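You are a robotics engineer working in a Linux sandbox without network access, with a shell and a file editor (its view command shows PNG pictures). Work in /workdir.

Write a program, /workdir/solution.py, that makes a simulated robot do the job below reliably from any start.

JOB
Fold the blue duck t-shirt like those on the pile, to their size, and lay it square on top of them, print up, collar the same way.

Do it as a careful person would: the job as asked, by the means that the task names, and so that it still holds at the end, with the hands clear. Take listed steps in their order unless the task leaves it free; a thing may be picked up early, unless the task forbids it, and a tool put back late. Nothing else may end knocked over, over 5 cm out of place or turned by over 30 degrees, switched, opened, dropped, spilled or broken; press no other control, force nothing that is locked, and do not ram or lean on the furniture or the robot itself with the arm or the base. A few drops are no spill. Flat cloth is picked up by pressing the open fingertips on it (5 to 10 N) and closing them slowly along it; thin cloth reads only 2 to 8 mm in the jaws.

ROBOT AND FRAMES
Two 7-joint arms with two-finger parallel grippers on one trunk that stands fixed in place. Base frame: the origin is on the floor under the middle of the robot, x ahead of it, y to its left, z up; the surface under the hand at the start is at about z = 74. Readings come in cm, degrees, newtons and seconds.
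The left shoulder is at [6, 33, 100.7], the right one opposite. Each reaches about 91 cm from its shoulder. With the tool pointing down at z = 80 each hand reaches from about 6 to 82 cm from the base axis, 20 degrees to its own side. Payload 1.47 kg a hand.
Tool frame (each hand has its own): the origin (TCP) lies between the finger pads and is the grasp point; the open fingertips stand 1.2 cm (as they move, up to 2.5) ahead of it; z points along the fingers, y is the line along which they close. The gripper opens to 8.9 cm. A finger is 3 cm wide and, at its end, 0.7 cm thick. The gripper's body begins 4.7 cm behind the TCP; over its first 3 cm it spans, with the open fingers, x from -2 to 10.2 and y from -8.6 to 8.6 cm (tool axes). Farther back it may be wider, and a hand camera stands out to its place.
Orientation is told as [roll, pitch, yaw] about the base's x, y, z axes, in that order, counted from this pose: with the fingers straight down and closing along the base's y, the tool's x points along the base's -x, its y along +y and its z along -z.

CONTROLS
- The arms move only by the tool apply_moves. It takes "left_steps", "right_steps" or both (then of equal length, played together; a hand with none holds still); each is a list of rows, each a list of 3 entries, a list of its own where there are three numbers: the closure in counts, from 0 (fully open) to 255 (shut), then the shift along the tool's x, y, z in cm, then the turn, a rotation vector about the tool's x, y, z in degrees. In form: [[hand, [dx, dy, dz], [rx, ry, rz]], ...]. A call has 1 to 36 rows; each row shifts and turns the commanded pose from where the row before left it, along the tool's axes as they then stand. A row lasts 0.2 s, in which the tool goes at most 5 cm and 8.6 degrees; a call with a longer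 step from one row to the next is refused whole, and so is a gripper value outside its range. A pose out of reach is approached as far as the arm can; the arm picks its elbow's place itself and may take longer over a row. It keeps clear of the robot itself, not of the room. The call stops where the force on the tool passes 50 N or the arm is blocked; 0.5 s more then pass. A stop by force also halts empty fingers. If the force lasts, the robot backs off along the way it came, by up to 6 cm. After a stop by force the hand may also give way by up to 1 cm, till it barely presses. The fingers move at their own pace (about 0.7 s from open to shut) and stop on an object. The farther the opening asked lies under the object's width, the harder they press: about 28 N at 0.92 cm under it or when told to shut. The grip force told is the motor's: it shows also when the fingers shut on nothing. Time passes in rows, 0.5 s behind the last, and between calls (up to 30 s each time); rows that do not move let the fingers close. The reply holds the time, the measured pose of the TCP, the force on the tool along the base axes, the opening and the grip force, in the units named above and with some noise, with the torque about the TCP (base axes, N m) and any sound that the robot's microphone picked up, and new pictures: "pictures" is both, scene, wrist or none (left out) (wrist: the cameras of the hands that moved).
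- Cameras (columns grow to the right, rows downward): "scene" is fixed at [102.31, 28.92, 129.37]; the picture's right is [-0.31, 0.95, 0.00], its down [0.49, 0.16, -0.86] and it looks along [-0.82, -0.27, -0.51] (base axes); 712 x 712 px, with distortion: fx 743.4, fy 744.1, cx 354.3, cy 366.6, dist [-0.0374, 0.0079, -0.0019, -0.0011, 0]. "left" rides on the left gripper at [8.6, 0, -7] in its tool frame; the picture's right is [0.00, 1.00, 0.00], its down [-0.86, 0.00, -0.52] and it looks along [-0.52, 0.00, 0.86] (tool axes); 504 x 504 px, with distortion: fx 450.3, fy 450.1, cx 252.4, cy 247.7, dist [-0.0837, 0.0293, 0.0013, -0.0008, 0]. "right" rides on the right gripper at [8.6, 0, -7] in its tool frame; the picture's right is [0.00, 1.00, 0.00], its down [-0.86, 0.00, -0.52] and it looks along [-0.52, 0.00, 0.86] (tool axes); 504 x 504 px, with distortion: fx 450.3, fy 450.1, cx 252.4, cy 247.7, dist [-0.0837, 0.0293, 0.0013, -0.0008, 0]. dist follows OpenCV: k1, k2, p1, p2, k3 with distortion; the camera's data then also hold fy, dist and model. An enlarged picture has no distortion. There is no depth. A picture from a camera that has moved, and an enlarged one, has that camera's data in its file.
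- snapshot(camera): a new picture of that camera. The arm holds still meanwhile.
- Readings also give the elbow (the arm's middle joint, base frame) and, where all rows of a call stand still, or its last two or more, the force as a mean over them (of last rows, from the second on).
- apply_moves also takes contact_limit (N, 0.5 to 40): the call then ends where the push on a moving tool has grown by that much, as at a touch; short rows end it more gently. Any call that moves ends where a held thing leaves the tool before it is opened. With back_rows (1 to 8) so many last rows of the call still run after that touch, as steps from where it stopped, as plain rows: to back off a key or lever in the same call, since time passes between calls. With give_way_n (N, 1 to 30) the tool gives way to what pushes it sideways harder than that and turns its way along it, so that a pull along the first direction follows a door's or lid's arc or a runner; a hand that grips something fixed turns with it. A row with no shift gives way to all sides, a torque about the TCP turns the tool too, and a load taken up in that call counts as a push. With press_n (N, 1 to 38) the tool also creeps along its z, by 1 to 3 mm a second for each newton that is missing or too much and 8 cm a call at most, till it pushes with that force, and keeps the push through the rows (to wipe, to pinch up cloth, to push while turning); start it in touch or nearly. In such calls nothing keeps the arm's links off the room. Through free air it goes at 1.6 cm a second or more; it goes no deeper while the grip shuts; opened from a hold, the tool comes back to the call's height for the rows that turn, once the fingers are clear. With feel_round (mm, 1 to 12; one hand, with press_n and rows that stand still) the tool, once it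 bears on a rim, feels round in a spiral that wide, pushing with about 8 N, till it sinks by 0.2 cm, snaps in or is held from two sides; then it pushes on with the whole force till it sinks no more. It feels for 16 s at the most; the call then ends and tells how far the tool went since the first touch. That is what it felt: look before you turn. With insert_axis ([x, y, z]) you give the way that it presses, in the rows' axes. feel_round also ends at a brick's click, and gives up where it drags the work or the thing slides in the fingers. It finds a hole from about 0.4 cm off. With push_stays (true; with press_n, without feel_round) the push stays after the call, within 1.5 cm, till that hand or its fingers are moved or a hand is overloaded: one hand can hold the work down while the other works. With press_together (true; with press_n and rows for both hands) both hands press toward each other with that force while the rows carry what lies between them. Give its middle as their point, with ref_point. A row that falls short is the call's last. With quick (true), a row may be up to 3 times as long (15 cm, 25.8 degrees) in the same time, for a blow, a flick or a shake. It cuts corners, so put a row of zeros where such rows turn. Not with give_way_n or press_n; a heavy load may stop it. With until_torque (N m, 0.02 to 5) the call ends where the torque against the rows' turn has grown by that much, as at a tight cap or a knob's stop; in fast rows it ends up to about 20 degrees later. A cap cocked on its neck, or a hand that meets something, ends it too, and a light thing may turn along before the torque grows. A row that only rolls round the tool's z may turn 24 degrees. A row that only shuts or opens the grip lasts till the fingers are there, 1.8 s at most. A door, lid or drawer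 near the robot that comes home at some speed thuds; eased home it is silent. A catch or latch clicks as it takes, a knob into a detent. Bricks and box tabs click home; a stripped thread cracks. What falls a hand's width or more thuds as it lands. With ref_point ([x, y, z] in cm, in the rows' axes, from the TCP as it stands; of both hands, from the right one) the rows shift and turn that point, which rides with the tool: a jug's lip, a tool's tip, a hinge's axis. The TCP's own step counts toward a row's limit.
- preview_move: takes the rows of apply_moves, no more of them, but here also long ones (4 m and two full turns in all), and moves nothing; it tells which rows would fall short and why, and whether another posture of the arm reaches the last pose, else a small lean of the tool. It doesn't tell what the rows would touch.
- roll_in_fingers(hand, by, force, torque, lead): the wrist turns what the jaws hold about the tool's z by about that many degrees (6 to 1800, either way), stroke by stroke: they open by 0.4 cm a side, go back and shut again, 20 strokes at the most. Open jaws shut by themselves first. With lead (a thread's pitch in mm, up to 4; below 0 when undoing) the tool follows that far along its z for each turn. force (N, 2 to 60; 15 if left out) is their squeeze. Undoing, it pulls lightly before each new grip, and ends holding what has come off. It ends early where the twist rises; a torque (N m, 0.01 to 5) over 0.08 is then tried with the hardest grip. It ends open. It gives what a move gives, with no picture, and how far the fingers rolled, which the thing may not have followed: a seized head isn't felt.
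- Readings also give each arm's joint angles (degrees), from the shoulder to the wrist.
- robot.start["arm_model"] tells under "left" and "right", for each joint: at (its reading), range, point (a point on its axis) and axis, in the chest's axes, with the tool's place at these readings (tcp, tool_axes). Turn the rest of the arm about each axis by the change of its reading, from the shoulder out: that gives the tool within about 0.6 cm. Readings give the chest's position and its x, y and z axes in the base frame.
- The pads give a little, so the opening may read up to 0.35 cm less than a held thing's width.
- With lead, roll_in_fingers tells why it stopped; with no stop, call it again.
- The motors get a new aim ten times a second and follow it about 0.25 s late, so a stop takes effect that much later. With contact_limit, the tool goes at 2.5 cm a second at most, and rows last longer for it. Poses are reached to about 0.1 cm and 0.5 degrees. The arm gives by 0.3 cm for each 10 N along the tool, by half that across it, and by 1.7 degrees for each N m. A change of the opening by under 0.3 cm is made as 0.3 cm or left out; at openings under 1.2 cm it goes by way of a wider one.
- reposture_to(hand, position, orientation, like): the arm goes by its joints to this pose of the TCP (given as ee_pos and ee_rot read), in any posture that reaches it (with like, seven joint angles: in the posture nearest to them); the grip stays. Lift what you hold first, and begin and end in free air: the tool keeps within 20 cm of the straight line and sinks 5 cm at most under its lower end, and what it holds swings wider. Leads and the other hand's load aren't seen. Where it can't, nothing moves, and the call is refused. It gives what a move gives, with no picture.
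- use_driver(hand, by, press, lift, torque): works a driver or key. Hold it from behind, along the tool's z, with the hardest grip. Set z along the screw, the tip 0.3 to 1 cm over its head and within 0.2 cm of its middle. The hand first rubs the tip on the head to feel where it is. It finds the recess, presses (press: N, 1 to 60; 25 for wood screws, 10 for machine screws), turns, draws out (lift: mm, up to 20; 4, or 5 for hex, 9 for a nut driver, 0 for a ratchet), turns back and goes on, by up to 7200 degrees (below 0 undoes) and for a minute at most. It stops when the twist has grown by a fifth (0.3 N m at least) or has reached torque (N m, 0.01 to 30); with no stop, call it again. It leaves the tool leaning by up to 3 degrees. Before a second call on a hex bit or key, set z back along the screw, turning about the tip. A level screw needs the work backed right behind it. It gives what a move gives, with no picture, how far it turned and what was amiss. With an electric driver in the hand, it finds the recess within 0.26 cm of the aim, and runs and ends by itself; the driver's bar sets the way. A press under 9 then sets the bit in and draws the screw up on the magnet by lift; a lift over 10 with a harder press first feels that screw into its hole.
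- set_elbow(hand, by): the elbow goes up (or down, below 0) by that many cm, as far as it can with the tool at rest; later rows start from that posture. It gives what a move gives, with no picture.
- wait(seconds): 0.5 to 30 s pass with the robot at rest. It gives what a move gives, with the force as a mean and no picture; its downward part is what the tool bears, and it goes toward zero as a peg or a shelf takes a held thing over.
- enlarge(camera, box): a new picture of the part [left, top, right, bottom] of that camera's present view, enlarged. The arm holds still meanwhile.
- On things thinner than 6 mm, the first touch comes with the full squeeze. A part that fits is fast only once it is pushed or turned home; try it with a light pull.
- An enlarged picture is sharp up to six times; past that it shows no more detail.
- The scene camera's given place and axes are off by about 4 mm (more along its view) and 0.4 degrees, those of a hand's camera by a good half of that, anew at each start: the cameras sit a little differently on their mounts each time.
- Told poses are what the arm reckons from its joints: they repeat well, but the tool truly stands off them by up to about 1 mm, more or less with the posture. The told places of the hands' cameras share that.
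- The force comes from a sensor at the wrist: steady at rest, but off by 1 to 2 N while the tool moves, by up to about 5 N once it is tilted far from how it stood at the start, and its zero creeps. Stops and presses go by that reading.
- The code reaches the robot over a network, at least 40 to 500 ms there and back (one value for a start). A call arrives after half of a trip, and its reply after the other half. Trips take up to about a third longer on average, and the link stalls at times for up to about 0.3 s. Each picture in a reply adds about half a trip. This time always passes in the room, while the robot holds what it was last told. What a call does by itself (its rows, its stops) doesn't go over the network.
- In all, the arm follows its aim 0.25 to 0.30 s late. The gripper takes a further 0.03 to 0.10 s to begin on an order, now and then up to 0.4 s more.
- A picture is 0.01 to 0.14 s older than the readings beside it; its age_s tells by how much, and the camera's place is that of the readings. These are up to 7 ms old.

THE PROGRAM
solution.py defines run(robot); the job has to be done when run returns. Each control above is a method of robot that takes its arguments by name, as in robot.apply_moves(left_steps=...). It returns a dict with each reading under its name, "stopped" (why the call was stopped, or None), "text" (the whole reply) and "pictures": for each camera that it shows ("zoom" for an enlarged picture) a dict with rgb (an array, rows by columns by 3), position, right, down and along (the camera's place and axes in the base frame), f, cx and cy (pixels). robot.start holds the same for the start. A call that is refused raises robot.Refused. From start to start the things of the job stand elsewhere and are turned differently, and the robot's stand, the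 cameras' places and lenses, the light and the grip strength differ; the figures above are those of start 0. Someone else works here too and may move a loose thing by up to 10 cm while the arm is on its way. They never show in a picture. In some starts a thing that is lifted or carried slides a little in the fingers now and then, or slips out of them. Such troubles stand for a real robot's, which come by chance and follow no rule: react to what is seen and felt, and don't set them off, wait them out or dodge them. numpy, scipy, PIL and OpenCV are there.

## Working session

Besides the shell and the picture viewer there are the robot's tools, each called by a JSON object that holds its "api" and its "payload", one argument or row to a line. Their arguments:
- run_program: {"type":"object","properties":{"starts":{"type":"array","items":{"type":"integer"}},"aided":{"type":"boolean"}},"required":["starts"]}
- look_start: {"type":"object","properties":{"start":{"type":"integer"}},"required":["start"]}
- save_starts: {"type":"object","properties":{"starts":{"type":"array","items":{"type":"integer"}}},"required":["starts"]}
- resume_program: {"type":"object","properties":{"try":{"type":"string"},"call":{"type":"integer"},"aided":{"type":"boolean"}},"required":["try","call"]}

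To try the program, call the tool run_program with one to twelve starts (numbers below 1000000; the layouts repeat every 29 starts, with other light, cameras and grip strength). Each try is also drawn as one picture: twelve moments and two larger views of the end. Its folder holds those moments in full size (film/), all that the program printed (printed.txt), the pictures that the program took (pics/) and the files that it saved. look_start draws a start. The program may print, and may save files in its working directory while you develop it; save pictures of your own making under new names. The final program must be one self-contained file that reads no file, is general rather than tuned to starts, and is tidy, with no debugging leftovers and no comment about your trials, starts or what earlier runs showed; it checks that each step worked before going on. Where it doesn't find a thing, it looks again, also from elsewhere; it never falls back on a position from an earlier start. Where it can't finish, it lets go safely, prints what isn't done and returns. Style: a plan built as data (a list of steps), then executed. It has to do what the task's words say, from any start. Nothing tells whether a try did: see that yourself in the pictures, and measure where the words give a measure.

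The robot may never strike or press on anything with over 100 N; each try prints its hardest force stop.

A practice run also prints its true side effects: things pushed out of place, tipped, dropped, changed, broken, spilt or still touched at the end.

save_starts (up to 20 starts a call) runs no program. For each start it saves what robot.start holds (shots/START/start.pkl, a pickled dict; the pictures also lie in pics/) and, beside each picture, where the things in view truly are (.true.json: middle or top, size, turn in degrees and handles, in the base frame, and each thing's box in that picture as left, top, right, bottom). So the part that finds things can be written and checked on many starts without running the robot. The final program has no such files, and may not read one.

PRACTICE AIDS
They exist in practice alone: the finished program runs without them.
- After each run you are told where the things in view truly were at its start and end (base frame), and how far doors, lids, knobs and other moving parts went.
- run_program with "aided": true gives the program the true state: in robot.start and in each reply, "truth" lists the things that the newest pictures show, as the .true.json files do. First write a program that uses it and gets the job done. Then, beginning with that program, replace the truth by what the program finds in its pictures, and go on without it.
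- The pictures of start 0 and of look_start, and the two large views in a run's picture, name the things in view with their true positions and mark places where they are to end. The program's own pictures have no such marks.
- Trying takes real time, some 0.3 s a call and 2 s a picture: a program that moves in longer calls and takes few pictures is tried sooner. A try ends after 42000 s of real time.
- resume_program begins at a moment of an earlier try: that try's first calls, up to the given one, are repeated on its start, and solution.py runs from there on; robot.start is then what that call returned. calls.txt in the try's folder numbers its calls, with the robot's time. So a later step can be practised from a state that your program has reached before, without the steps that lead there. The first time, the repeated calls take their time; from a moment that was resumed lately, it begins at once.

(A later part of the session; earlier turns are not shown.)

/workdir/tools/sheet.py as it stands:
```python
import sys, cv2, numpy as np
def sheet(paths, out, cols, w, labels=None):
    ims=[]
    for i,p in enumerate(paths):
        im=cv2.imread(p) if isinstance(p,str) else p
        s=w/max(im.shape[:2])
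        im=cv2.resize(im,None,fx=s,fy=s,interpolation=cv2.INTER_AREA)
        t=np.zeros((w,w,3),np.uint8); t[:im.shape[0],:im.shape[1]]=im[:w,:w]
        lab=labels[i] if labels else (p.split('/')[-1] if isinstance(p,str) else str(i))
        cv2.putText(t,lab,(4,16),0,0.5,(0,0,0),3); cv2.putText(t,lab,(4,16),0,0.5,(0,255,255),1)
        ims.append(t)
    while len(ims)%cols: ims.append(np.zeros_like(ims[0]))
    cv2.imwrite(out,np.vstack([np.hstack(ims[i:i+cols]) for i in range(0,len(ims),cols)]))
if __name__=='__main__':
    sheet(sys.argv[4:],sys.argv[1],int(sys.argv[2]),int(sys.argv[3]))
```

{"api": "run_program", "payload": {
  "starts": [0,1,3,4,5,7,9,12,16,20,24,27],
  "aided": true
}}

```text
start 0: the program ran to its end; ended at 33 s after 9 calls; force stops 0; side effects: wr tee is still touched; picture: runs/007_start0/film.png
truly, at the start (base frame, cm): blue duck t-shirt middle [55.1, 8.5, 77.5], its own corners (two of the hem, then the upper outer ends) [[58.9, 6.3, 74.6], [53.0, 6.4, 74.5], [47.1, 3.9, 74.5], [59.2, 12.9, 74.5]], the middle of its top edge [49.2, 9.0, 76.6], 20% lying open; washing tray middle [55.2, 7.4, 77.2], turned -80.0 degrees
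truly, at the end (base frame, cm): blue duck t-shirt middle [54.3, -11.2, 78.1], its own corners (two of the hem, then the upper outer ends) [[58.6, -1.0, 74.2], [51.5, -5.4, 74.1], [53.8, -21.1, 74.1], [54.0, 5.0, 74.1]], the middle of its top edge [50.4, -17.5, 77.2], 27% lying open; washing tray middle [55.0, -40.6, 77.2], turned -90.0 degrees
#1 survey t=5.2 real=20  L [51.7 25.5 135.0] F[0.5 1.1 -0.3] o=8.87 R [48.7 -25.4 135.0] F[0.4 0.1 -0.2] o=8.87
     truth [[58.9, 6.3, 74.6], [53.0, 6.4, 74.5], [47.1, 3.9, 74.5], [59.2, 12.9, 74.5]] [49.2, 9.0, 76.6] 0.2 84.1
#2 pile t=7.3 real=29  L [51.7 25.5 135.0] F[0.3 1.1 -0.2] o=8.87 R [48.6 -58.5 130.0] F[0.0 -0.1 0.2] o=8.87
     truth [[58.9, 6.3, 74.6], [53.0, 6.4, 74.5], [47.1, 3.9, 74.5], [59.2, 12.9, 74.5]] [49.2, 9.0, 76.6] 0.2 84.1
#3 over rim t=10.9 real=41  L [51.6 25.5 135.0] F[0.2 1.1 -0.1] o=8.87 R [57.4 -4.7 89.3] F[0.3 0.0 0.0] o=5.41
     truth [[58.9, 6.3, 74.6], [53.0, 6.4, 74.5], [47.1, 3.9, 74.5], [59.2, 12.9, 74.5]] [49.2, 9.0, 76.6] 0.2 84.1
     tray [55.2, 7.4, 77.2] -80.0 0
#4 rim t=13.3 real=119  L [51.6 25.5 135.0] F[0.4 1.0 -0.2] o=8.87 R [57.3 -4.7 79.3] F[-0.1 -0.4 0.5] o=0.37
#5 slide t=17.7 real=335  L [51.7 25.5 135.0] F[0.4 0.9 -0.3] o=8.87 R [55.1 -52.6 91.5] F[-0.1 0.5 -0.6] o=5.37
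#6 look t=19.3 real=345  L [51.7 25.5 135.0] F[0.3 0.8 -0.2] o=8.87 R [53.2 -40.4 112.0] F[0.3 -0.5 -0.5] o=8.84
     truth [[58.4, -42.2, 74.6], [52.6, -41.2, 74.5], [46.3, -42.5, 74.6], [59.9, -35.8, 74.5]] [49.3, -36.5, 75.7] 0.21 82.8
     tray [55.0, -40.6, 77.2] -90.0 0
#7 above t=21.1 real=351  L [51.6 25.5 135.0] F[0.0 1.1 0.1] o=8.87 R [55.0 -39.7 89.0] F[0.1 -0.1 0.1] o=6.49
#8 rope t=31.4 real=1262  L [45.1 29.1 120.9] F[0.4 1.0 -0.1] o=8.87 R [55.2 -11.0 92.0] F[0.0 0.1 -0.6] o=0.54
#9 rope t=32.6 real=1328  L [47.2 23.6 120.0] F[0.5 1.1 -0.3] o=8.87 R [55.2 -18.4 86.0] F[0.1 0.0 -0.1] o=0.54
     truth [[58.6, -1.0, 74.2], [51.5, -5.4, 74.1], [53.8, -21.1, 74.1], [54.0, 5.0, 74.1]] [50.4, -17.5, 77.3] 0.27 87.2
     tray [55.0, -40.6, 77.2] -90.0 0

start 1: the program ran to its end; ended at 37 s after 9 calls; force stops 0; side effects: wr tee is still touched; picture: runs/007_start1/film.png
truly, at the start (base frame, cm): blue duck t-shirt middle [56.1, -3.5, 77.5], its own corners (two of the hem, then the upper outer ends) [[60.1, -5.2, 74.6], [54.3, -5.8, 74.5], [48.8, -9.0, 74.5], [59.7, 1.4, 74.5]], the middle of its top edge [50.2, -3.7, 76.6], 20% lying open; washing tray middle [56.3, -4.6, 77.2], turned -73.0 degrees
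truly, at the end (base frame, cm): blue duck t-shirt middle [55.6, -24.2, 78.3], its own corners (two of the hem, then the upper outer ends) [[57.6, -14.4, 74.2], [51.3, -18.3, 74.2], [53.9, -32.8, 74.1], [57.5, -9.1, 74.1]], the middle of its top edge [50.5, -29.4, 77.6], 23% lying open; washing tray middle [56.2, -52.0, 77.2], turned -90.0 degrees
#1 survey t=6.0 real=25  L [51.3 12.6 135.0] F[-0.4 0.2 -0.1] o=8.88 R [48.3 -38.4 135.0] F[0.7 0.0 0.2] o=8.88
     truth [[60.1, -5.2, 74.6], [54.3, -5.8, 74.5], [48.8, -9.0, 74.5], [59.7, 1.4, 74.5]] [50.2, -3.7, 76.6] 0.2 84.1
#2 pile t=8.5 real=35  L [51.2 12.6 135.0] F[-0.2 0.5 0.0] o=8.88 R [48.2 -71.5 130.1] F[0.9 -0.1 0.4] o=8.88
     truth [[60.1, -5.2, 74.6], [54.3, -5.8, 74.5], [48.8, -9.0, 74.5], [59.7, 1.4, 74.5]] [50.2, -3.7, 76.6] 0.2 84.1
#3 over rim t=12.6 real=50  L [51.2 12.5 135.0] F[-0.1 0.3 0.0] o=8.88 R [59.9 -16.4 89.3] F[0.4 0.0 0.1] o=5.4
     truth [[60.1, -5.2, 74.6], [54.3, -5.8, 74.5], [48.8, -9.0, 74.5], [59.7, 1.4, 74.5]] [50.2, -3.7, 76.6] 0.2 84.1
     tray [56.3, -4.6, 77.2] -73.0 0
#4 rim t=15.3 real=139  L [51.2 12.6 135.0] F[-0.3 0.4 -0.2] o=8.88 R [59.8 -16.3 79.3] F[-0.4 -0.3 0.2] o=0.36
#5 slide t=20.1 real=342  L [51.2 12.6 135.0] F[-0.4 0.1 -0.4] o=8.88 R [56.3 -64.3 91.6] F[-0.1 -0.5 0.1] o=5.4
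#6 look t=21.9 real=351  L [51.3 12.5 135.0] F[-0.2 0.1 -0.2] o=8.88 R [54.3 -51.9 112.0] F[0.8 -0.7 0.3] o=8.88
     truth [[59.7, -53.7, 74.6], [53.9, -52.6, 74.5], [47.6, -54.0, 74.6], [61.1, -47.2, 74.5]] [50.3, -48.6, 75.9] 0.2 83.1
     tray [56.2, -52.0, 77.2] -90.0 0
#7 above t=23.9 real=357  L [51.2 12.6 135.0] F[-0.1 0.5 -0.1] o=8.88 R [56.0 -51.3 89.0] F[0.3 0.0 0.2] o=6.48
#8 rope t=34.6 real=1304  L [45.9 17.5 120.8] F[-0.2 0.2 0.0] o=8.88 R [56.0 -22.6 92.1] F[-0.2 -0.2 -0.1] o=0.64
#9 rope t=36.1 real=1381  L [48.0 12.0 120.0] F[-0.6 0.4 -0.2] o=8.88 R [56.0 -29.9 86.0] F[0.0 -0.1 0.0] o=0.64
     truth [[57.6, -14.4, 74.2], [51.3, -18.3, 74.2], [53.9, -32.8, 74.1], [57.5, -9.1, 74.1]] [50.4, -29.4, 77.6] 0.23 87.4
     tray [56.2, -52.0, 77.2] -90.0 0

start 3: the program ran to its end; ended at 42 s after 9 calls; force stops 0; side effects: wr tee is still touched; picture: runs/007_start3/film.png
truly, at the start (base frame, cm): blue duck t-shirt middle [50.7, -21.6, 77.5], its own corners (two of the hem, then the upper outer ends) [[54.9, -22.8, 74.6], [49.1, -24.1, 74.5], [44.0, -27.9, 74.5], [53.7, -16.3, 74.5]], the middle of its top edge [44.9, -22.4, 76.6], 20% lying open; washing tray middle [51.0, -22.6, 77.2], turned -67.0 degrees
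truly, at the end (base frame, cm): blue duck t-shirt middle [50.2, -40.8, 78.4], its own corners (two of the hem, then the upper outer ends) [[51.9, -27.7, 74.2], [46.1, -33.5, 74.4], [48.1, -50.0, 74.1], [49.1, -24.2, 74.1]], the middle of its top edge [45.4, -47.5, 76.6], 22% lying open; washing tray middle [51.2, -69.7, 77.2], turned -90.0 degrees
#1 survey t=4.8 real=18  L [46.9 -5.6 135.0] F[1.1 0.0 -0.3] o=8.88 R [44.0 -56.5 135.0] F[-0.1 0.2 0.0] o=8.88
     truth [[54.9, -22.8, 74.6], [49.1, -24.1, 74.5], [44.0, -27.9, 74.5], [53.7, -16.3, 74.5]] [44.9, -22.4, 76.6] 0.2 84.1
#2 pile t=8.0 real=29  L [46.9 -5.5 135.0] F[0.7 -0.1 -0.4] o=8.88 R [44.0 -89.4 130.0] F[0.2 0.0 0.1] o=8.88
     truth [[54.9, -22.8, 74.6], [49.1, -24.1, 74.5], [44.0, -27.9, 74.5], [53.7, -16.3, 74.5]] [44.9, -22.4, 76.6] 0.2 84.1
#3 over rim t=12.7 real=45  L [46.9 -5.5 135.0] F[0.7 0.1 -0.1] o=8.88 R [55.8 -34.0 89.3] F[-0.1 0.1 0.2] o=5.4
     truth [[54.9, -22.8, 74.6], [49.1, -24.1, 74.5], [44.0, -27.9, 74.5], [53.7, -16.3, 74.5]] [44.9, -22.4, 76.6] 0.2 84.1
     tray [51.0, -22.6, 77.2] -67.0 0
#4 rim t=16.3 real=137  L [46.9 -5.5 135.0] F[0.6 -0.1 -0.2] o=8.88 R [55.8 -34.0 79.3] F[-1.7 -0.7 3.3] o=0.36
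#5 slide t=21.0 real=343  L [46.9 -5.5 135.0] F[0.8 0.2 -0.1] o=8.88 R [51.0 -81.9 91.6] F[0.1 0.1 0.5] o=5.36
#6 look t=23.4 real=357  L [46.9 -5.5 135.0] F[1.0 0.0 -0.1] o=8.88 R [49.0 -69.5 112.0] F[-0.5 0.4 0.1] o=8.88
     truth [[54.7, -71.3, 74.6], [48.9, -70.3, 74.5], [42.6, -71.7, 74.5], [56.1, -64.9, 74.5]] [45.8, -65.9, 76.2] 0.2 83.0
     tray [51.2, -69.7, 77.2] -90.0 0
#7 above t=25.7 real=364  L [46.9 -5.5 135.0] F[0.6 0.4 -0.2] o=8.88 R [51.1 -69.1 89.0] F[-0.2 0.3 0.9] o=6.48
#8 rope t=39.9 real=1455  L [41.6 -0.1 120.8] F[0.4 0.3 -0.4] o=8.88 R [51.0 -40.4 92.1] F[-0.1 0.2 -0.2] o=0.72
#9 rope t=42.0 real=1575  L [43.0 -5.6 120.0] F[0.4 0.1 -0.3] o=8.88 R [51.0 -47.6 86.0] F[0.0 0.3 -0.3] o=0.72
     truth [[51.9, -27.7, 74.2], [46.1, -33.5, 74.4], [48.1, -50.0, 74.1], [49.1, -24.2, 74.1]] [45.4, -47.5, 76.6] 0.22 87.4
     tray [51.2, -69.7, 77.2] -90.0 0

start 4: the program ran to its end; ended at 37 s after 9 calls; force stops 0; side effects: wr tee is still touched; picture: runs/007_start4/film.png
truly, at the start (base frame, cm): blue duck t-shirt middle [54.8, -9.0, 77.5], its own corners (two of the hem, then the upper outer ends) [[57.7, -12.2, 74.6], [52.1, -10.2, 74.5], [45.8, -10.7, 74.5], [60.2, -6.1, 74.5]], the middle of its top edge [49.5, -6.5, 76.6], 20% lying open; washing tray middle [54.5, -10.0, 77.2], turned -100.0 degrees
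truly, at the end (base frame, cm): blue duck t-shirt middle [53.9, -30.1, 78.3], its own corners (two of the hem, then the upper outer ends) [[57.5, -19.6, 74.1], [50.4, -23.7, 74.2], [51.7, -37.3, 74.1], [55.0, -15.1, 74.1]], the middle of its top edge [49.1, -36.3, 76.2], 22% lying open; washing tray middle [54.7, -57.8, 77.2], turned -90.0 degrees
#1 survey t=6.1 real=22  L [50.7 6.6 135.1] F[0.4 0.8 0.0] o=8.89 R [47.6 -44.4 135.0] F[0.3 -0.3 -0.3] o=8.89
     truth [[57.7, -12.2, 74.6], [52.1, -10.2, 74.5], [45.8, -10.7, 74.5], [60.2, -6.1, 74.5]] [49.5, -6.5, 76.6] 0.2 84.1
#2 pile t=8.6 real=33  L [50.6 6.6 135.0] F[0.4 0.0 0.2] o=8.89 R [47.7 -77.4 130.1] F[0.5 0.3 0.6] o=8.89
     truth [[57.7, -12.2, 74.6], [52.1, -10.2, 74.5], [45.8, -10.7, 74.5], [60.2, -6.1, 74.5]] [49.5, -6.5, 76.6] 0.2 84.1
#3 over rim t=12.4 real=47  L [50.6 6.5 135.0] F[0.1 0.2 0.0] o=8.89 R [52.3 -22.1 89.3] F[0.1 -0.4 0.3] o=5.41
     truth [[57.7, -12.2, 74.6], [52.1, -10.2, 74.5], [45.8, -10.7, 74.5], [60.2, -6.1, 74.5]] [49.5, -6.5, 76.6] 0.2 84.1
     tray [54.5, -10.0, 77.2] -100.0 0
#4 rim t=15.2 real=144  L [50.6 6.6 135.0] F[0.1 0.4 0.0] o=8.89 R [52.3 -22.1 79.3] F[0.1 -0.6 0.1] o=0.36
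#5 slide t=20.5 real=376  L [50.6 6.5 135.0] F[0.1 0.2 -0.1] o=8.89 R [54.6 -70.2 91.5] F[0.0 -0.3 -0.4] o=5.36
#6 look t=22.6 real=386  L [50.6 6.6 135.0] F[0.4 0.3 0.0] o=8.89 R [52.6 -57.8 112.0] F[0.3 -0.4 -0.1] o=8.84
     truth [[58.1, -59.5, 74.6], [52.3, -58.4, 74.5], [46.0, -59.7, 74.6], [59.6, -53.1, 74.5]] [49.5, -53.9, 76.3] 0.21 82.9
     tray [54.7, -57.8, 77.2] -90.0 0
#7 above t=25.4 real=396  L [50.6 6.6 135.0] F[0.3 0.4 0.0] o=8.89 R [54.8 -57.0 89.0] F[-0.1 0.1 0.2] o=6.45
#8 rope t=35.9 real=1342  L [44.6 11.7 121.0] F[0.5 0.6 0.0] o=8.89 R [54.5 -28.4 92.0] F[0.1 -0.2 -0.4] o=0.6
#9 rope t=37.1 real=1411  L [46.5 6.2 120.1] F[0.2 0.4 -0.1] o=8.89 R [54.5 -35.7 86.0] F[0.0 -0.1 -0.5] o=0.6
     truth [[57.5, -19.6, 74.1], [50.4, -23.7, 74.2], [51.7, -37.3, 74.1], [55.0, -15.1, 74.1]] [49.1, -36.3, 76.3] 0.22 87.5
     tray [54.7, -57.8, 77.2] -90.0 0

start 5: the program ran to its end; ended at 40 s after 9 calls; force stops 0; side effects: wr tee is still touched; picture: runs/007_start5/film.png
truly, at the start (base frame, cm): blue duck t-shirt middle [57.2, -12.1, 77.5], its own corners (two of the hem, then the upper outer ends) [[60.7, -14.6, 74.6], [54.8, -13.9, 74.5], [48.8, -15.9, 74.5], [61.7, -8.1, 74.5]], the middle of its top edge [51.4, -11.0, 76.6], 20% lying open; washing tray middle [57.1, -13.2, 77.2], turned -86.0 degrees
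truly, at the end (base frame, cm): blue duck t-shirt middle [55.4, -33.3, 78.5], its own corners (two of the hem, then the upper outer ends) [[58.9, -23.1, 74.3], [53.4, -26.8, 74.2], [53.0, -42.5, 74.2], [56.7, -18.5, 74.1]], the middle of its top edge [49.8, -39.6, 77.6], 23% lying open; washing tray middle [57.0, -61.2, 77.2], turned -90.0 degrees
#1 survey t=5.1 real=19  L [50.0 2.4 135.0] F[-0.5 -2.0 0.2] o=8.88 R [47.0 -48.6 134.9] F[0.1 0.0 -0.1] o=8.88
     truth [[60.7, -14.6, 74.6], [54.8, -13.9, 74.5], [48.8, -15.9, 74.5], [61.7, -8.1, 74.5]] [51.4, -11.0, 76.6] 0.2 84.1
#2 pile t=8.3 real=31  L [50.0 2.4 135.0] F[-0.6 -2.0 0.3] o=8.88 R [47.0 -81.5 130.0] F[-0.1 -0.1 0.4] o=8.88
     truth [[60.7, -14.6, 74.6], [54.8, -13.9, 74.5], [48.8, -15.9, 74.5], [61.7, -8.1, 74.5]] [51.4, -11.0, 76.6] 0.2 84.1
#3 over rim t=13.0 real=47  L [50.0 2.4 135.0] F[-0.6 -2.0 0.6] o=8.88 R [58.0 -25.5 89.3] F[0.1 0.0 -0.1] o=5.4
     truth [[60.7, -14.6, 74.6], [54.8, -13.9, 74.5], [48.8, -15.9, 74.5], [61.7, -8.1, 74.5]] [51.4, -11.0, 76.6] 0.2 84.1
     tray [57.1, -13.2, 77.2] -86.0 0
#4 rim t=16.5 real=131  L [50.0 2.4 135.0] F[-0.4 -2.3 0.3] o=8.88 R [58.0 -25.4 79.3] F[-0.4 -0.7 0.2] o=0.36
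#5 slide t=21.9 real=336  L [50.0 2.4 135.0] F[-0.7 -1.6 0.2] o=8.88 R [57.0 -73.5 91.4] F[-0.1 -0.1 0.1] o=5.43
#6 look t=24.7 real=348  L [50.0 2.4 135.0] F[-0.6 -2.0 0.4] o=8.88 R [55.1 -61.2 111.8] F[-0.5 -0.2 0.1] o=8.88
     truth [[60.5, -62.9, 74.5], [54.7, -61.8, 74.5], [48.4, -63.2, 74.6], [62.0, -56.5, 74.5]] [51.1, -57.8, 75.9] 0.2 83.2
     tray [57.0, -61.2, 77.2] -90.0 0
#7 above t=27.6 real=356  L [50.0 2.4 135.0] F[-0.7 -2.2 0.6] o=8.88 R [57.1 -60.5 89.0] F[-0.2 0.0 -0.1] o=6.48
#8 rope t=37.5 real=1270  L [45.8 8.4 120.8] F[-1.0 -1.9 -0.2] o=8.88 R [55.9 -31.9 92.0] F[-0.6 -0.1 -0.3] o=0.63
#9 rope t=39.5 real=1364  L [48.0 2.9 120.1] F[-1.0 -2.8 0.1] o=8.88 R [56.0 -39.0 86.0] F[0.0 0.2 -0.3] o=0.63
     truth [[58.9, -23.1, 74.3], [53.4, -26.8, 74.2], [53.0, -42.5, 74.2], [56.7, -18.5, 74.1]] [49.8, -39.6, 77.6] 0.23 87.6
     tray [57.0, -61.2, 77.2] -90.0 0

start 7: the program ran to its end; ended at 41 s after 9 calls; force stops 0; side effects: wr tee is still touched; picture: runs/007_start7/film.png
truly, at the start (base frame, cm): blue duck t-shirt middle [47.8, 7.8, 77.5], its own corners (two of the hem, then the upper outer ends) [[51.4, 5.4, 74.6], [45.5, 5.9, 74.5], [39.5, 3.9, 74.5], [52.2, 12.0, 74.5]], the middle of its top edge [42.0, 8.8, 76.6], 20% lying open; washing tray middle [47.8, 6.8, 77.2], turned -85.0 degrees
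truly, at the end (base frame, cm): blue duck t-shirt middle [46.9, -12.2, 78.4], its own corners (two of the hem, then the upper outer ends) [[49.1, -0.8, 74.1], [43.3, -6.3, 74.1], [45.1, -20.1, 74.1], [45.7, 4.4, 74.1]], the middle of its top edge [42.7, -19.3, 76.7], 21% lying open; washing tray middle [47.9, -41.3, 77.2], turned -90.0 degrees
#1 survey t=5.5 real=21  L [43.7 24.2 135.0] F[0.0 -0.3 0.0] o=8.88 R [40.8 -26.8 135.0] F[0.2 0.0 -0.9] o=8.88
     truth [[51.4, 5.4, 74.6], [45.5, 5.9, 74.5], [39.5, 3.9, 74.5], [52.2, 12.0, 74.5]] [42.0, 8.8, 76.6] 0.2 84.1
#2 pile t=8.7 real=34  L [43.7 24.3 135.0] F[-0.2 -0.3 0.3] o=8.88 R [40.6 -59.9 130.1] F[0.4 -0.1 0.2] o=8.88
     truth [[51.4, 5.4, 74.6], [45.5, 5.9, 74.5], [39.5, 3.9, 74.5], [52.2, 12.0, 74.5]] [42.0, 8.8, 76.6] 0.2 84.1
#3 over rim t=13.8 real=52  L [43.7 24.2 135.0] F[-0.1 -0.1 0.4] o=8.88 R [48.9 -5.6 89.4] F[0.1 -0.2 -0.3] o=5.41
     truth [[51.4, 5.4, 74.6], [45.5, 5.9, 74.5], [39.5, 3.9, 74.5], [52.2, 12.0, 74.5]] [42.0, 8.8, 76.6] 0.2 84.1
     tray [47.8, 6.8, 77.2] -85.0 0
#4 rim t=17.9 real=151  L [43.7 24.2 135.0] F[0.0 -0.3 0.1] o=8.88 R [48.9 -5.5 79.4] F[-0.8 -1.4 2.6] o=0.36
#5 slide t=22.7 real=354  L [43.7 24.2 135.0] F[0.0 -0.4 0.2] o=8.88 R [47.8 -53.4 91.5] F[-0.2 0.0 -1.1] o=5.41
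#6 look t=24.8 real=374  L [43.8 24.2 135.0] F[0.3 -0.4 0.0] o=8.88 R [45.8 -41.1 111.9] F[0.0 -0.3 -0.7] o=8.88
     truth [[51.4, -42.9, 74.5], [45.6, -41.9, 74.5], [39.3, -43.3, 74.6], [52.8, -36.5, 74.5]] [42.9, -37.6, 76.9] 0.2 83.2
     tray [47.9, -41.3, 77.2] -90.0 0
#7 above t=27.8 real=385  L [43.7 24.3 135.0] F[0.1 -0.3 0.3] o=8.88 R [47.9 -40.6 89.0] F[0.1 -0.1 0.0] o=6.47
#8 rope t=38.8 real=1337  L [39.0 28.4 120.8] F[0.0 -0.2 0.0] o=8.88 R [47.8 -11.8 92.0] F[0.0 0.3 -0.6] o=0.63
#9 rope t=40.4 real=1431  L [39.8 22.8 120.0] F[0.2 -0.1 -0.2] o=8.88 R [47.7 -19.1 86.0] F[0.1 -0.1 -0.4] o=0.63
     truth [[49.1, -0.8, 74.1], [43.3, -6.3, 74.1], [45.1, -20.1, 74.1], [45.7, 4.4, 74.1]] [42.7, -19.3, 76.6] 0.21 87.5
     tray [47.9, -41.3, 77.2] -90.0 0

start 9: the program ran to its end; ended at 33 s after 9 calls; force stops 0; side effects: wr tee is still touched; picture: runs/007_start9/film.png
truly, at the start (base frame, cm): blue duck t-shirt middle [59.4, 4.2, 77.5], its own corners (two of the hem, then the upper outer ends) [[63.6, 3.1, 74.6], [57.9, 1.7, 74.5], [52.8, -2.2, 74.5], [62.3, 9.6, 74.5]], the middle of its top edge [53.6, 3.3, 76.6], 20% lying open; washing tray middle [59.7, 3.2, 77.2], turned -66.0 degrees
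truly, at the end (base frame, cm): blue duck t-shirt middle [55.8, -16.0, 78.4], its own corners (two of the hem, then the upper outer ends) [[57.8, -4.0, 74.6], [54.6, -10.7, 74.2], [51.8, -21.5, 74.2], [56.8, 0.0, 74.1]], the middle of its top edge [50.6, -22.4, 76.5], 22% lying open; washing tray middle [59.8, -43.6, 77.2], turned -90.0 degrees
#1 survey t=5.5 real=19  L [55.1 21.6 135.0] F[0.0 0.8 -0.8] o=8.88 R [52.0 -29.5 135.0] F[0.5 -1.5 -0.5] o=8.88
     truth [[63.6, 3.1, 74.6], [57.9, 1.7, 74.5], [52.8, -2.2, 74.5], [62.3, 9.6, 74.5]] [53.6, 3.3, 76.6] 0.2 84.1
#2 pile t=7.5 real=28  L [55.1 21.6 135.0] F[-0.5 0.2 -0.9] o=8.88 R [52.1 -62.6 129.9] F[1.2 -0.7 -1.2] o=8.88
     truth [[63.6, 3.1, 74.6], [57.9, 1.7, 74.5], [52.8, -2.2, 74.5], [62.3, 9.6, 74.5]] [53.6, 3.3, 76.6] 0.2 84.1
#3 over rim t=11.2 real=41  L [55.1 21.5 135.0] F[-0.1 0.3 -0.6] o=8.88 R [64.9 -8.0 89.5] F[0.1 0.1 0.8] o=5.4
     truth [[63.6, 3.1, 74.6], [57.9, 1.7, 74.5], [52.8, -2.2, 74.5], [62.3, 9.6, 74.5]] [53.6, 3.3, 76.6] 0.2 84.1
     tray [59.7, 3.2, 77.2] -66.0 0
#4 rim t=13.7 real=124  L [55.1 21.5 135.0] F[-0.2 0.7 -0.6] o=8.88 R [64.7 -8.1 79.3] F[0.1 -0.8 0.0] o=0.36
#5 slide t=18.1 real=346  L [55.1 21.5 135.0] F[-0.2 0.3 -0.9] o=8.88 R [59.7 -56.0 91.6] F[-0.2 0.0 -0.3] o=5.44
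#6 look t=19.9 real=358  L [55.1 21.5 135.0] F[0.0 0.7 -1.1] o=8.88 R [57.7 -43.7 112.0] F[0.2 -0.8 -0.5] o=8.84
     truth [[63.3, -45.3, 74.5], [57.5, -44.2, 74.5], [51.2, -45.6, 74.6], [64.7, -38.9, 74.5]] [54.0, -40.0, 75.8] 0.2 83.0
     tray [59.8, -43.6, 77.2] -90.0 0
#7 above t=21.5 real=363  L [55.0 21.5 135.0] F[-0.5 0.5 -0.3] o=8.88 R [59.6 -42.7 89.1] F[0.0 -0.7 0.5] o=6.45
#8 rope t=32.0 real=1326  L [45.9 25.9 120.8] F[0.2 0.0 -0.9] o=8.88 R [56.1 -14.3 92.0] F[-0.4 -0.3 -0.1] o=0.63
#9 rope t=33.1 real=1382  L [48.0 20.3 120.0] F[0.0 0.4 -0.8] o=8.88 R [56.1 -21.7 86.0] F[0.0 0.0 -0.3] o=0.63
     truth [[57.8, -4.0, 74.6], [54.6, -10.7, 74.2], [51.7, -21.5, 74.1], [56.8, 0.0, 74.1]] [50.6, -22.4, 76.5] 0.22 87.4
     tray [59.8, -43.6, 77.2] -90.0 0

start 12: the program ran to its end; ended at 41 s after 9 calls; force stops 0; side effects: wr tee is still touched; picture: runs/007_start12/film.png
truly, at the start (base frame, cm): blue duck t-shirt middle [46.1, -2.9, 77.5], its own corners (two of the hem, then the upper outer ends) [[48.7, -6.4, 74.6], [43.3, -3.9, 74.5], [37.0, -3.8, 74.5], [51.7, -0.5, 74.5]], the middle of its top edge [41.0, 0.0, 76.6], 20% lying open; washing tray middle [45.7, -3.9, 77.2], turned -104.0 degrees
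truly, at the end (base frame, cm): blue duck t-shirt middle [45.7, -22.4, 78.5], its own corners (two of the hem, then the upper outer ends) [[48.1, -13.7, 74.2], [44.5, -15.2, 74.2], [44.2, -32.1, 74.1], [45.3, -6.6, 74.1]], the middle of its top edge [41.2, -29.6, 75.9], 23% lying open; washing tray middle [45.7, -51.5, 77.2], turned -90.0 degrees
#1 survey t=6.1 real=24  L [43.1 13.6 135.1] F[-0.1 -0.1 0.0] o=8.9 R [40.2 -37.3 135.0] F[-0.1 -0.3 0.2] o=8.9
     truth [[48.7, -6.4, 74.6], [43.3, -3.9, 74.5], [37.0, -3.8, 74.5], [51.7, -0.5, 74.5]] [41.0, 0.0, 76.6] 0.2 84.1
#2 pile t=8.3 real=34  L [43.1 13.7 135.0] F[-0.1 0.1 -0.1] o=8.9 R [40.1 -70.4 130.1] F[-0.1 0.4 1.8] o=8.9
     truth [[48.7, -6.4, 74.6], [43.3, -3.9, 74.5], [37.0, -3.8, 74.5], [51.7, -0.5, 74.5]] [41.0, 0.0, 76.6] 0.2 84.1
#3 over rim t=12.8 real=50  L [43.1 13.6 135.0] F[0.1 -0.1 0.1] o=8.9 R [42.7 -15.9 89.3] F[-0.1 0.0 -0.2] o=5.41
     truth [[48.7, -6.4, 74.6], [43.3, -3.9, 74.5], [37.0, -3.8, 74.5], [51.7, -0.5, 74.5]] [41.0, 0.0, 76.6] 0.2 84.1
     tray [45.7, -3.9, 77.2] -104.0 0
#4 rim t=16.2 real=174  L [43.1 13.6 135.0] F[0.2 0.1 0.1] o=8.9 R [42.7 -15.9 79.3] F[0.5 -0.9 0.0] o=0.35
#5 slide t=20.9 real=400  L [43.1 13.6 135.0] F[0.1 0.0 0.0] o=8.9 R [45.7 -63.9 91.6] F[-0.4 -0.1 -0.3] o=5.41
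#6 look t=23.5 real=412  L [43.1 13.6 135.0] F[-0.1 0.1 0.1] o=8.9 R [43.8 -51.6 112.0] F[-0.2 -0.2 0.7] o=8.9
     truth [[49.1, -53.2, 74.6], [43.3, -52.1, 74.5], [37.0, -53.4, 74.5], [50.6, -46.8, 74.5]] [40.2, -47.4, 75.8] 0.21 82.8
     tray [45.7, -51.5, 77.2] -90.0 0
#7 above t=26.3 real=421  L [43.1 13.6 135.0] F[-0.1 0.1 -0.3] o=8.9 R [45.6 -50.6 89.1] F[-0.2 -0.2 -0.2] o=6.46
#8 rope t=39.5 real=1453  L [37.2 17.9 120.8] F[0.5 -0.1 0.2] o=8.9 R [45.7 -22.3 92.0] F[0.0 -0.5 -0.6] o=0.64
#9 rope t=40.7 real=1508  L [37.6 12.5 120.0] F[0.1 0.2 0.0] o=8.9 R [45.7 -29.6 86.1] F[-0.3 -0.1 -0.5] o=0.64
     truth [[48.1, -13.7, 74.2], [44.5, -15.2, 74.2], [44.2, -32.1, 74.1], [45.3, -6.6, 74.1]] [41.2, -29.6, 75.9] 0.23 87.4
     tray [45.7, -51.5, 77.2] -90.0 0

start 16: the program ran to its end; ended at 35 s after 9 calls; force stops 0; side effects: wr tee is still touched; picture: runs/007_start16/film.png
truly, at the start (base frame, cm): blue duck t-shirt middle [42.4, -11.3, 77.5], its own corners (two of the hem, then the upper outer ends) [[46.5, -12.8, 74.6], [40.6, -13.6, 74.5], [35.2, -17.0, 74.5], [45.8, -6.2, 74.5]], the middle of its top edge [36.5, -11.6, 76.6], 20% lying open; washing tray middle [42.6, -12.3, 77.2], turned -71.0 degrees
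truly, at the end (base frame, cm): blue duck t-shirt middle [42.4, -31.8, 78.2], its own corners (two of the hem, then the upper outer ends) [[45.0, -22.8, 74.2], [39.1, -24.3, 74.3], [39.8, -39.9, 74.1], [41.4, -15.2, 74.2]], the middle of its top edge [37.1, -38.2, 76.5], 24% lying open; washing tray middle [42.5, -59.7, 77.2], turned -90.0 degrees
#1 survey t=6.2 real=24  L [36.0 3.5 134.9] F[0.4 0.0 -0.2] o=8.88 R [32.9 -47.5 135.0] F[-0.4 0.3 -0.3] o=8.88
     truth [[46.5, -12.8, 74.6], [40.6, -13.6, 74.5], [35.2, -17.0, 74.5], [45.8, -6.2, 74.5]] [36.5, -11.6, 76.6] 0.2 84.1
#2 pile t=8.3 real=34  L [35.9 3.5 135.0] F[-0.1 0.5 0.1] o=8.88 R [32.8 -80.5 130.1] F[-0.6 0.8 0.1] o=8.88
     truth [[46.5, -12.8, 74.6], [40.6, -13.6, 74.5], [35.2, -17.0, 74.5], [45.8, -6.2, 74.5]] [36.5, -11.6, 76.6] 0.2 84.1
#3 over rim t=12.1 real=47  L [35.9 3.5 135.0] F[0.1 0.1 0.2] o=8.88 R [46.6 -23.9 89.3] F[-0.6 0.0 -0.5] o=5.4
     truth [[46.5, -12.8, 74.6], [40.6, -13.6, 74.5], [35.2, -17.0, 74.5], [45.8, -6.2, 74.5]] [36.5, -11.6, 76.6] 0.2 84.1
     tray [42.6, -12.3, 77.2] -71.0 0
#4 rim t=14.7 real=148  L [35.9 3.5 135.0] F[0.2 0.1 -0.1] o=8.88 R [46.6 -23.9 79.4] F[0.0 -0.5 0.8] o=0.36
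#5 slide t=19.1 real=376  L [35.9 3.5 135.0] F[-0.1 -0.2 0.2] o=8.88 R [42.5 -71.8 91.6] F[-0.5 0.2 0.2] o=5.44
#6 look t=21.1 real=400  L [35.9 3.5 135.0] F[-0.2 -0.1 -0.3] o=8.88 R [40.6 -59.5 111.9] F[-0.1 0.1 -0.2] o=8.88
     truth [[46.0, -61.4, 74.6], [40.2, -60.3, 74.5], [33.9, -61.8, 74.6], [47.4, -54.9, 74.5]] [36.6, -56.4, 75.9] 0.21 83.1
     tray [42.5, -59.7, 77.2] -90.0 0
#7 above t=23.2 real=407  L [35.9 3.5 135.0] F[0.0 0.0 0.3] o=8.88 R [42.2 -58.9 89.0] F[-0.6 0.6 0.4] o=6.48
#8 rope t=33.6 real=1327  L [34.6 9.9 120.8] F[0.1 -0.3 0.2] o=8.88 R [42.6 -30.2 92.2] F[-0.3 0.3 -0.4] o=0.68
#9 rope t=34.6 real=1386  L [34.5 4.3 120.0] F[-0.1 0.0 0.6] o=8.88 R [42.6 -37.6 86.2] F[-0.8 -0.1 -0.6] o=0.68
     truth [[45.0, -22.8, 74.2], [39.2, -24.3, 74.3], [39.8, -39.9, 74.1], [41.5, -15.1, 74.2]] [37.2, -38.1, 76.5] 0.24 87.6
     tray [42.5, -59.7, 77.2] -90.0 0

start 20: the program ran to its end; ended at 42 s after 9 calls; force stops 0; side effects: wr tee is still touched; picture: runs/007_start20/film.png
truly, at the start (base frame, cm): blue duck t-shirt middle [44.3, 17.8, 77.5], its own corners (two of the hem, then the upper outer ends) [[48.1, 15.6, 74.6], [42.2, 15.7, 74.5], [36.3, 13.3, 74.5], [48.5, 22.2, 74.5]], the middle of its top edge [38.5, 18.4, 76.6], 20% lying open; washing tray middle [44.4, 16.7, 77.2], turned -81.0 degrees
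truly, at the end (base frame, cm): blue duck t-shirt middle [43.9, -2.7, 78.0], its own corners (two of the hem, then the upper outer ends) [[44.4, 7.6, 74.2], [42.1, 3.1, 74.1], [40.5, -10.5, 74.1], [43.3, 13.7, 74.1]], the middle of its top edge [39.0, -9.1, 76.8], 23% lying open; washing tray middle [44.4, -31.2, 77.2], turned -90.0 degrees
#1 survey t=5.7 real=21  L [40.9 34.1 135.0] F[-0.5 -0.2 0.2] o=8.87 R [37.9 -16.9 135.1] F[0.0 1.0 -1.2] o=8.87
     truth [[48.1, 15.6, 74.6], [42.2, 15.7, 74.5], [36.3, 13.3, 74.5], [48.5, 22.2, 74.5]] [38.5, 18.4, 76.6] 0.2 84.1
#2 pile t=9.8 real=35  L [40.8 34.1 135.0] F[-0.6 -0.2 0.5] o=8.87 R [37.8 -49.9 130.1] F[-0.4 1.0 -2.0] o=8.87
     truth [[48.1, 15.6, 74.6], [42.2, 15.7, 74.5], [36.3, 13.3, 74.5], [48.5, 22.2, 74.5]] [38.5, 18.4, 76.6] 0.2 84.1
#3 over rim t=14.8 real=52  L [40.8 34.1 135.0] F[-0.7 -0.3 0.4] o=8.87 R [46.3 4.5 89.4] F[-0.1 -0.1 0.0] o=5.41
     truth [[48.1, 15.6, 74.6], [42.2, 15.7, 74.5], [36.3, 13.3, 74.5], [48.5, 22.2, 74.5]] [38.5, 18.4, 76.6] 0.2 84.1
     tray [44.4, 16.7, 77.2] -81.0 0
#4 rim t=18.7 real=140  L [40.8 34.1 135.0] F[-0.9 -0.1 0.4] o=8.87 R [46.3 4.5 79.3] F[-0.6 -0.3 -0.3] o=0.36
#5 slide t=23.5 real=342  L [40.8 34.1 135.0] F[-0.7 0.1 0.5] o=8.87 R [44.4 -43.5 91.7] F[-0.2 -0.2 -0.1] o=5.41
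#6 look t=26.4 real=356  L [40.8 34.1 135.0] F[-0.9 0.1 0.5] o=8.87 R [42.4 -31.1 112.0] F[-0.4 0.6 -0.8] o=8.87
     truth [[47.8, -32.8, 74.5], [42.0, -31.7, 74.5], [35.8, -33.1, 74.6], [49.3, -26.4, 74.5]] [38.4, -27.8, 76.0] 0.21 83.3
     tray [44.4, -31.2, 77.2] -90.0 0
#7 above t=29.5 real=366  L [40.8 34.1 135.0] F[-0.8 0.0 0.5] o=8.87 R [44.0 -29.9 89.1] F[-0.2 0.1 0.0] o=6.48
#8 rope t=39.5 real=1240  L [36.1 38.4 120.8] F[-0.3 0.0 0.3] o=8.87 R [44.3 -1.8 92.1] F[0.1 -0.2 -0.4] o=0.65
#9 rope t=41.0 real=1333  L [36.4 32.9 120.0] F[-1.2 0.0 0.6] o=8.87 R [44.2 -9.1 86.0] F[0.2 0.1 -0.2] o=0.65
     truth [[44.4, 7.6, 74.2], [42.1, 3.1, 74.1], [40.5, -10.4, 74.1], [43.3, 13.7, 74.1]] [38.8, -9.1, 76.8] 0.23 86.5
     tray [44.4, -31.2, 77.2] -90.0 0

start 24: the program ran to its end; ended at 40 s after 9 calls; force stops 0; side effects: wr tee is still touched; picture: runs/007_start24/film.png
truly, at the start (base frame, cm): blue duck t-shirt middle [48.5, -5.5, 77.5], its own corners (two of the hem, then the upper outer ends) [[50.6, -9.3, 74.6], [45.6, -6.2, 74.5], [39.3, -5.3, 74.5], [54.3, -3.8, 74.5]], the middle of its top edge [43.7, -2.0, 76.6], 20% lying open; washing tray middle [48.0, -6.5, 77.2], turned -111.0 degrees
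truly, at the end (base frame, cm): blue duck t-shirt middle [47.2, -24.4, 77.9], its own corners (two of the hem, then the upper outer ends) [[50.2, -12.1, 74.6], [49.1, -19.0, 74.4], [46.3, -35.2, 74.1], [42.6, -7.3, 74.4]], the middle of its top edge [41.5, -31.6, 76.6], 29% lying open; washing tray middle [47.8, -53.8, 77.2], turned -90.0 degrees
#1 survey t=5.9 real=24  L [43.6 10.9 135.0] F[0.0 0.5 -1.0] o=8.88 R [40.5 -40.0 135.0] F[0.5 -0.1 -0.2] o=8.88
     truth [[50.6, -9.3, 74.6], [45.6, -6.2, 74.5], [39.3, -5.3, 74.5], [54.3, -3.8, 74.5]] [43.7, -2.0, 76.6] 0.2 84.1
#2 pile t=8.9 real=37  L [43.6 10.9 135.0] F[0.0 0.5 -0.8] o=8.88 R [40.5 -73.0 130.1] F[0.7 -0.5 -0.2] o=8.88
     truth [[50.6, -9.3, 74.6], [45.6, -6.2, 74.5], [39.3, -5.3, 74.5], [54.3, -3.8, 74.5]] [43.7, -2.0, 76.6] 0.2 84.1
#3 over rim t=13.5 real=54  L [43.6 10.9 135.0] F[-0.2 0.6 -0.9] o=8.88 R [43.6 -18.1 89.3] F[0.0 0.1 -0.1] o=5.4
     truth [[50.6, -9.3, 74.6], [45.6, -6.2, 74.5], [39.3, -5.3, 74.5], [54.3, -3.8, 74.5]] [43.7, -2.0, 76.6] 0.2 84.1
     tray [48.0, -6.5, 77.2] -111.0 0
#4 rim t=17.0 real=150  L [43.6 10.9 135.0] F[-0.2 0.4 -1.0] o=8.88 R [43.6 -18.0 79.3] F[-0.2 -0.9 0.4] o=0.36
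#5 slide t=21.4 real=368  L [43.6 10.9 135.0] F[-0.1 0.6 -1.0] o=8.88 R [47.9 -66.0 91.6] F[0.3 -0.1 0.0] o=5.4
#6 look t=23.3 real=397  L [43.6 10.9 135.0] F[-0.1 0.3 -1.0] o=8.88 R [45.9 -53.7 112.0] F[0.8 -0.1 -0.4] o=8.88
     truth [[51.3, -55.5, 74.6], [45.5, -54.4, 74.5], [39.2, -55.6, 74.5], [52.8, -49.1, 74.5]] [42.2, -49.6, 75.7] 0.21 82.8
     tray [47.8, -53.8, 77.2] -90.0 0
#7 above t=25.4 real=404  L [43.6 10.9 135.0] F[-0.1 0.5 -0.9] o=8.88 R [47.5 -53.0 89.0] F[0.4 -0.4 -0.1] o=6.47
#8 rope t=38.5 real=1453  L [39.1 15.8 121.0] F[-0.3 0.9 -0.4] o=8.88 R [48.0 -24.4 92.1] F[-0.1 -0.2 -0.2] o=0.64
#9 rope t=39.5 real=1498  L [40.0 10.3 120.0] F[0.1 1.0 -0.8] o=8.88 R [47.9 -31.8 86.1] F[0.0 0.2 -0.5] o=0.64
     truth [[50.2, -12.1, 74.6], [49.1, -19.0, 74.4], [46.3, -35.2, 74.1], [42.6, -7.3, 74.4]] [41.4, -31.6, 76.6] 0.29 87.4
     tray [47.8, -53.8, 77.2] -90.0 0

start 27: the program ran to its end; ended at 38 s after 9 calls; force stops 0; side effects: wr tee is still touched; picture: runs/007_start27/film.png
truly, at the start (base frame, cm): blue duck t-shirt middle [39.1, -4.1, 77.5], its own corners (two of the hem, then the upper outer ends) [[42.1, -7.2, 74.6], [36.5, -5.4, 74.5], [30.1, -6.2, 74.5], [44.3, -0.9, 74.5]], the middle of its top edge [33.6, -1.9, 76.6], 20% lying open; washing tray middle [38.8, -5.1, 77.2], turned -97.0 degrees
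truly, at the end (base frame, cm): blue duck t-shirt middle [39.0, -24.6, 78.5], its own corners (two of the hem, then the upper outer ends) [[42.8, -14.8, 74.2], [37.3, -16.7, 74.6], [36.9, -34.4, 74.1], [40.1, -8.1, 74.1]], the middle of its top edge [33.3, -30.4, 77.0], 24% lying open; washing tray middle [38.9, -53.0, 77.2], turned -90.0 degrees
#1 survey t=5.9 real=22  L [34.9 11.9 135.1] F[-0.2 0.0 0.1] o=8.88 R [31.9 -39.1 135.1] F[-0.1 0.0 0.1] o=8.88
     truth [[42.1, -7.2, 74.6], [36.5, -5.4, 74.5], [30.1, -6.2, 74.5], [44.3, -0.9, 74.5]] [33.6, -1.9, 76.6] 0.2 84.1
#2 pile t=8.1 real=31  L [34.8 11.9 135.0] F[-0.1 0.5 0.0] o=8.88 R [31.8 -72.1 130.1] F[-0.4 0.0 -0.1] o=8.88
     truth [[42.1, -7.2, 74.6], [36.5, -5.4, 74.5], [30.1, -6.2, 74.5], [44.3, -0.9, 74.5]] [33.6, -1.9, 76.6] 0.2 84.1
#3 over rim t=12.6 real=46  L [34.8 11.9 135.0] F[0.0 0.2 -0.2] o=8.88 R [37.4 -17.3 89.4] F[0.1 -0.3 0.1] o=5.4
     truth [[42.1, -7.2, 74.6], [36.5, -5.4, 74.5], [30.1, -6.2, 74.5], [44.3, -0.9, 74.5]] [33.6, -1.9, 76.6] 0.2 84.1
     tray [38.8, -5.1, 77.2] -97.0 0
#4 rim t=15.9 real=149  L [34.8 11.9 135.0] F[-0.1 0.1 -0.3] o=8.88 R [37.4 -17.3 79.4] F[-0.7 -2.1 2.9] o=0.35
#5 slide t=20.3 real=350  L [34.9 11.9 135.0] F[0.0 0.0 -0.1] o=8.88 R [38.9 -65.3 91.6] F[-0.1 -0.3 -0.1] o=5.45
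#6 look t=22.1 real=359  L [34.9 11.9 135.0] F[0.1 0.0 0.0] o=8.88 R [36.9 -53.0 112.0] F[-0.1 -0.7 -0.1] o=8.88
     truth [[42.4, -54.7, 74.6], [36.6, -53.6, 74.5], [30.2, -55.0, 74.6], [43.8, -48.3, 74.5]] [32.7, -49.3, 75.4] 0.21 83.0
     tray [38.9, -53.0, 77.2] -90.0 0
#7 above t=24.0 real=366  L [34.9 11.9 135.0] F[-0.4 -0.2 -0.1] o=8.88 R [38.6 -52.4 89.1] F[0.1 -0.1 0.3] o=6.47
#8 rope t=37.0 real=1433  L [31.4 16.5 120.9] F[0.2 -0.3 0.1] o=8.88 R [38.8 -23.6 92.0] F[-0.4 0.1 -0.4] o=0.68
#9 rope t=38.0 real=1485  L [30.7 11.0 120.0] F[-0.5 0.1 -0.2] o=8.88 R [38.9 -31.0 86.0] F[-0.2 0.1 0.1] o=0.68
     truth [[42.8, -14.8, 74.2], [37.3, -16.7, 74.6], [36.9, -34.4, 74.1], [40.1, -8.1, 74.1]] [33.3, -30.4, 77.0] 0.24 87.6
     tray [38.9, -53.0, 77.2] -90.0 0
```

```bash
cd /workdir; d=$(ls -dt runs/*start1 | head -1); echo $d; cat $d/printed.txt
```

```text
runs/007_start1
#1 survey t=6.0 real=25  L [51.3 12.6 135.0] F[-0.4 0.2 -0.1] o=8.88 R [48.3 -38.4 135.0] F[0.7 0.0 0.2] o=8.88
     truth [[60.1, -5.2, 74.6], [54.3, -5.8, 74.5], [48.8, -9.0, 74.5], [59.7, 1.4, 74.5]] [50.2, -3.7, 76.6] 0.2 84.1
#2 pile t=8.5 real=35  L [51.2 12.6 135.0] F[-0.2 0.5 0.0] o=8.88 R [48.2 -71.5 130.1] F[0.9 -0.1 0.4] o=8.88
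     truth [[60.1, -5.2, 74.6], [54.3, -5.8, 74.5], [48.8, -9.0, 74.5], [59.7, 1.4, 74.5]] [50.2, -3.7, 76.6] 0.2 84.1
#3 over rim t=12.6 real=50  L [51.2 12.5 135.0] F[-0.1 0.3 0.0] o=8.88 R [59.9 -16.4 89.3] F[0.4 0.0 0.1] o=5.4
     truth [[60.1, -5.2, 74.6], [54.3, -5.8, 74.5], [48.8, -9.0, 74.5], [59.7, 1.4, 74.5]] [50.2, -3.7, 76.6] 0.2 84.1
     tray [56.3, -4.6, 77.2] -73.0 0
#4 rim t=15.3 real=139  L [51.2 12.6 135.0] F[-0.3 0.4 -0.2] o=8.88 R [59.8 -16.3 79.3] F[-0.4 -0.3 0.2] o=0.36
#5 slide t=20.1 real=342  L [51.2 12.6 135.0] F[-0.4 0.1 -0.4] o=8.88 R [56.3 -64.3 91.6] F[-0.1 -0.5 0.1] o=5.4
#6 look t=21.9 real=351  L [51.3 12.5 135.0] F[-0.2 0.1 -0.2] o=8.88 R [54.3 -51.9 112.0] F[0.8 -0.7 0.3] o=8.88
     truth [[59.7, -53.7, 74.6], [53.9, -52.6, 74.5], [47.6, -54.0, 74.6], [61.1, -47.2, 74.5]] [50.3, -48.6, 75.9] 0.2 83.1
     tray [56.2, -52.0, 77.2] -90.0 0
#7 above t=23.9 real=357  L [51.2 12.6 135.0] F[-0.1 0.5 -0.1] o=8.88 R [56.0 -51.3 89.0] F[0.3 0.0 0.2] o=6.48
#8 rope t=34.6 real=1304  L [45.9 17.5 120.8] F[-0.2 0.2 0.0] o=8.88 R [56.0 -22.6 92.1] F[-0.2 -0.2 -0.1] o=0.64
#9 rope t=36.1 real=1381  L [48.0 12.0 120.0] F[-0.6 0.4 -0.2] o=8.88 R [56.0 -29.9 86.0] F[0.0 -0.1 0.0] o=0.64
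     truth [[57.6, -14.4, 74.2], [51.3, -18.3, 74.2], [53.9, -32.8, 74.1], [57.5, -9.1, 74.1]] [50.4, -29.4, 77.6] 0.23 87.4
     tray [56.2, -52.0, 77.2] -90.0 0
```

```bash
cd /workdir; ls runs/007_start1/pics/*.png | tr '\n' ' '; python3 tools/sheet.py tmp/s1.png 4 480 $(for s in 0 1 3 7 20 24; do ls runs/007_start$s/pics/009_left.png; done) runs/007_start1/pics/009_right.png runs/007_start1/pics/009_scene.png runs/007_start1/pics/001_left.png runs/007_start1/pics/001_right.png runs/007_start1/pics/002_right.png runs/007_start5/pics/002_right.png
```

```text
runs/007_start1/pics/000_left.png runs/007_start1/pics/000_right.png runs/007_start1/pics/000_scene.png runs/007_start1/pics/001_left.png runs/007_start1/pics/001_right.png runs/007_start1/pics/003_right.png runs/007_start1/pics/004_right.png runs/007_start1/pics/009_right.png runs/007_start1/pics/013_left.png runs/007_start1/pics/013_right.png runs/007_start1/pics/013_scene.png ls: cannot access 'runs/007_start0/pics/009_left.png': No such file or directory
ls: cannot access 'runs/007_start1/pics/009_left.png': No such file or directory
ls: cannot access 'runs/007_start3/pics/009_left.png': No such file or directory
ls: cannot access 'runs/007_start7/pics/009_left.png': No such file or directory
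ls: cannot access 'runs/007_start20/pics/009_left.png': No such file or directory
ls: cannot access 'runs/007_start24/pics/009_left.png': No such file or directory
[ WARN:0@0.020] global loadsave.cpp:275 findDecoder imread_('runs/007_start1/pics/009_scene.png'): can't open/read file: check file path/integrity
Traceback (most recent call last):
  File "/workdir/tools/sheet.py", line 15, in <module>
    sheet(sys.argv[4:],sys.argv[1],int(sys.argv[2]),int(sys.argv[3]))
    ~~~~~^^^^^^^^^^^^^^^^^^^^^^^^^^^^^^^^^^^^^^^^^^^^^^^^^^^^^^^^^^^^
  File "/workdir/tools/sheet.py", line 6, in sheet
    s=w/max(im.shape[:2])
            ^^^^^^^^
AttributeError: 'NoneType' object has no attribute 'shape'
```

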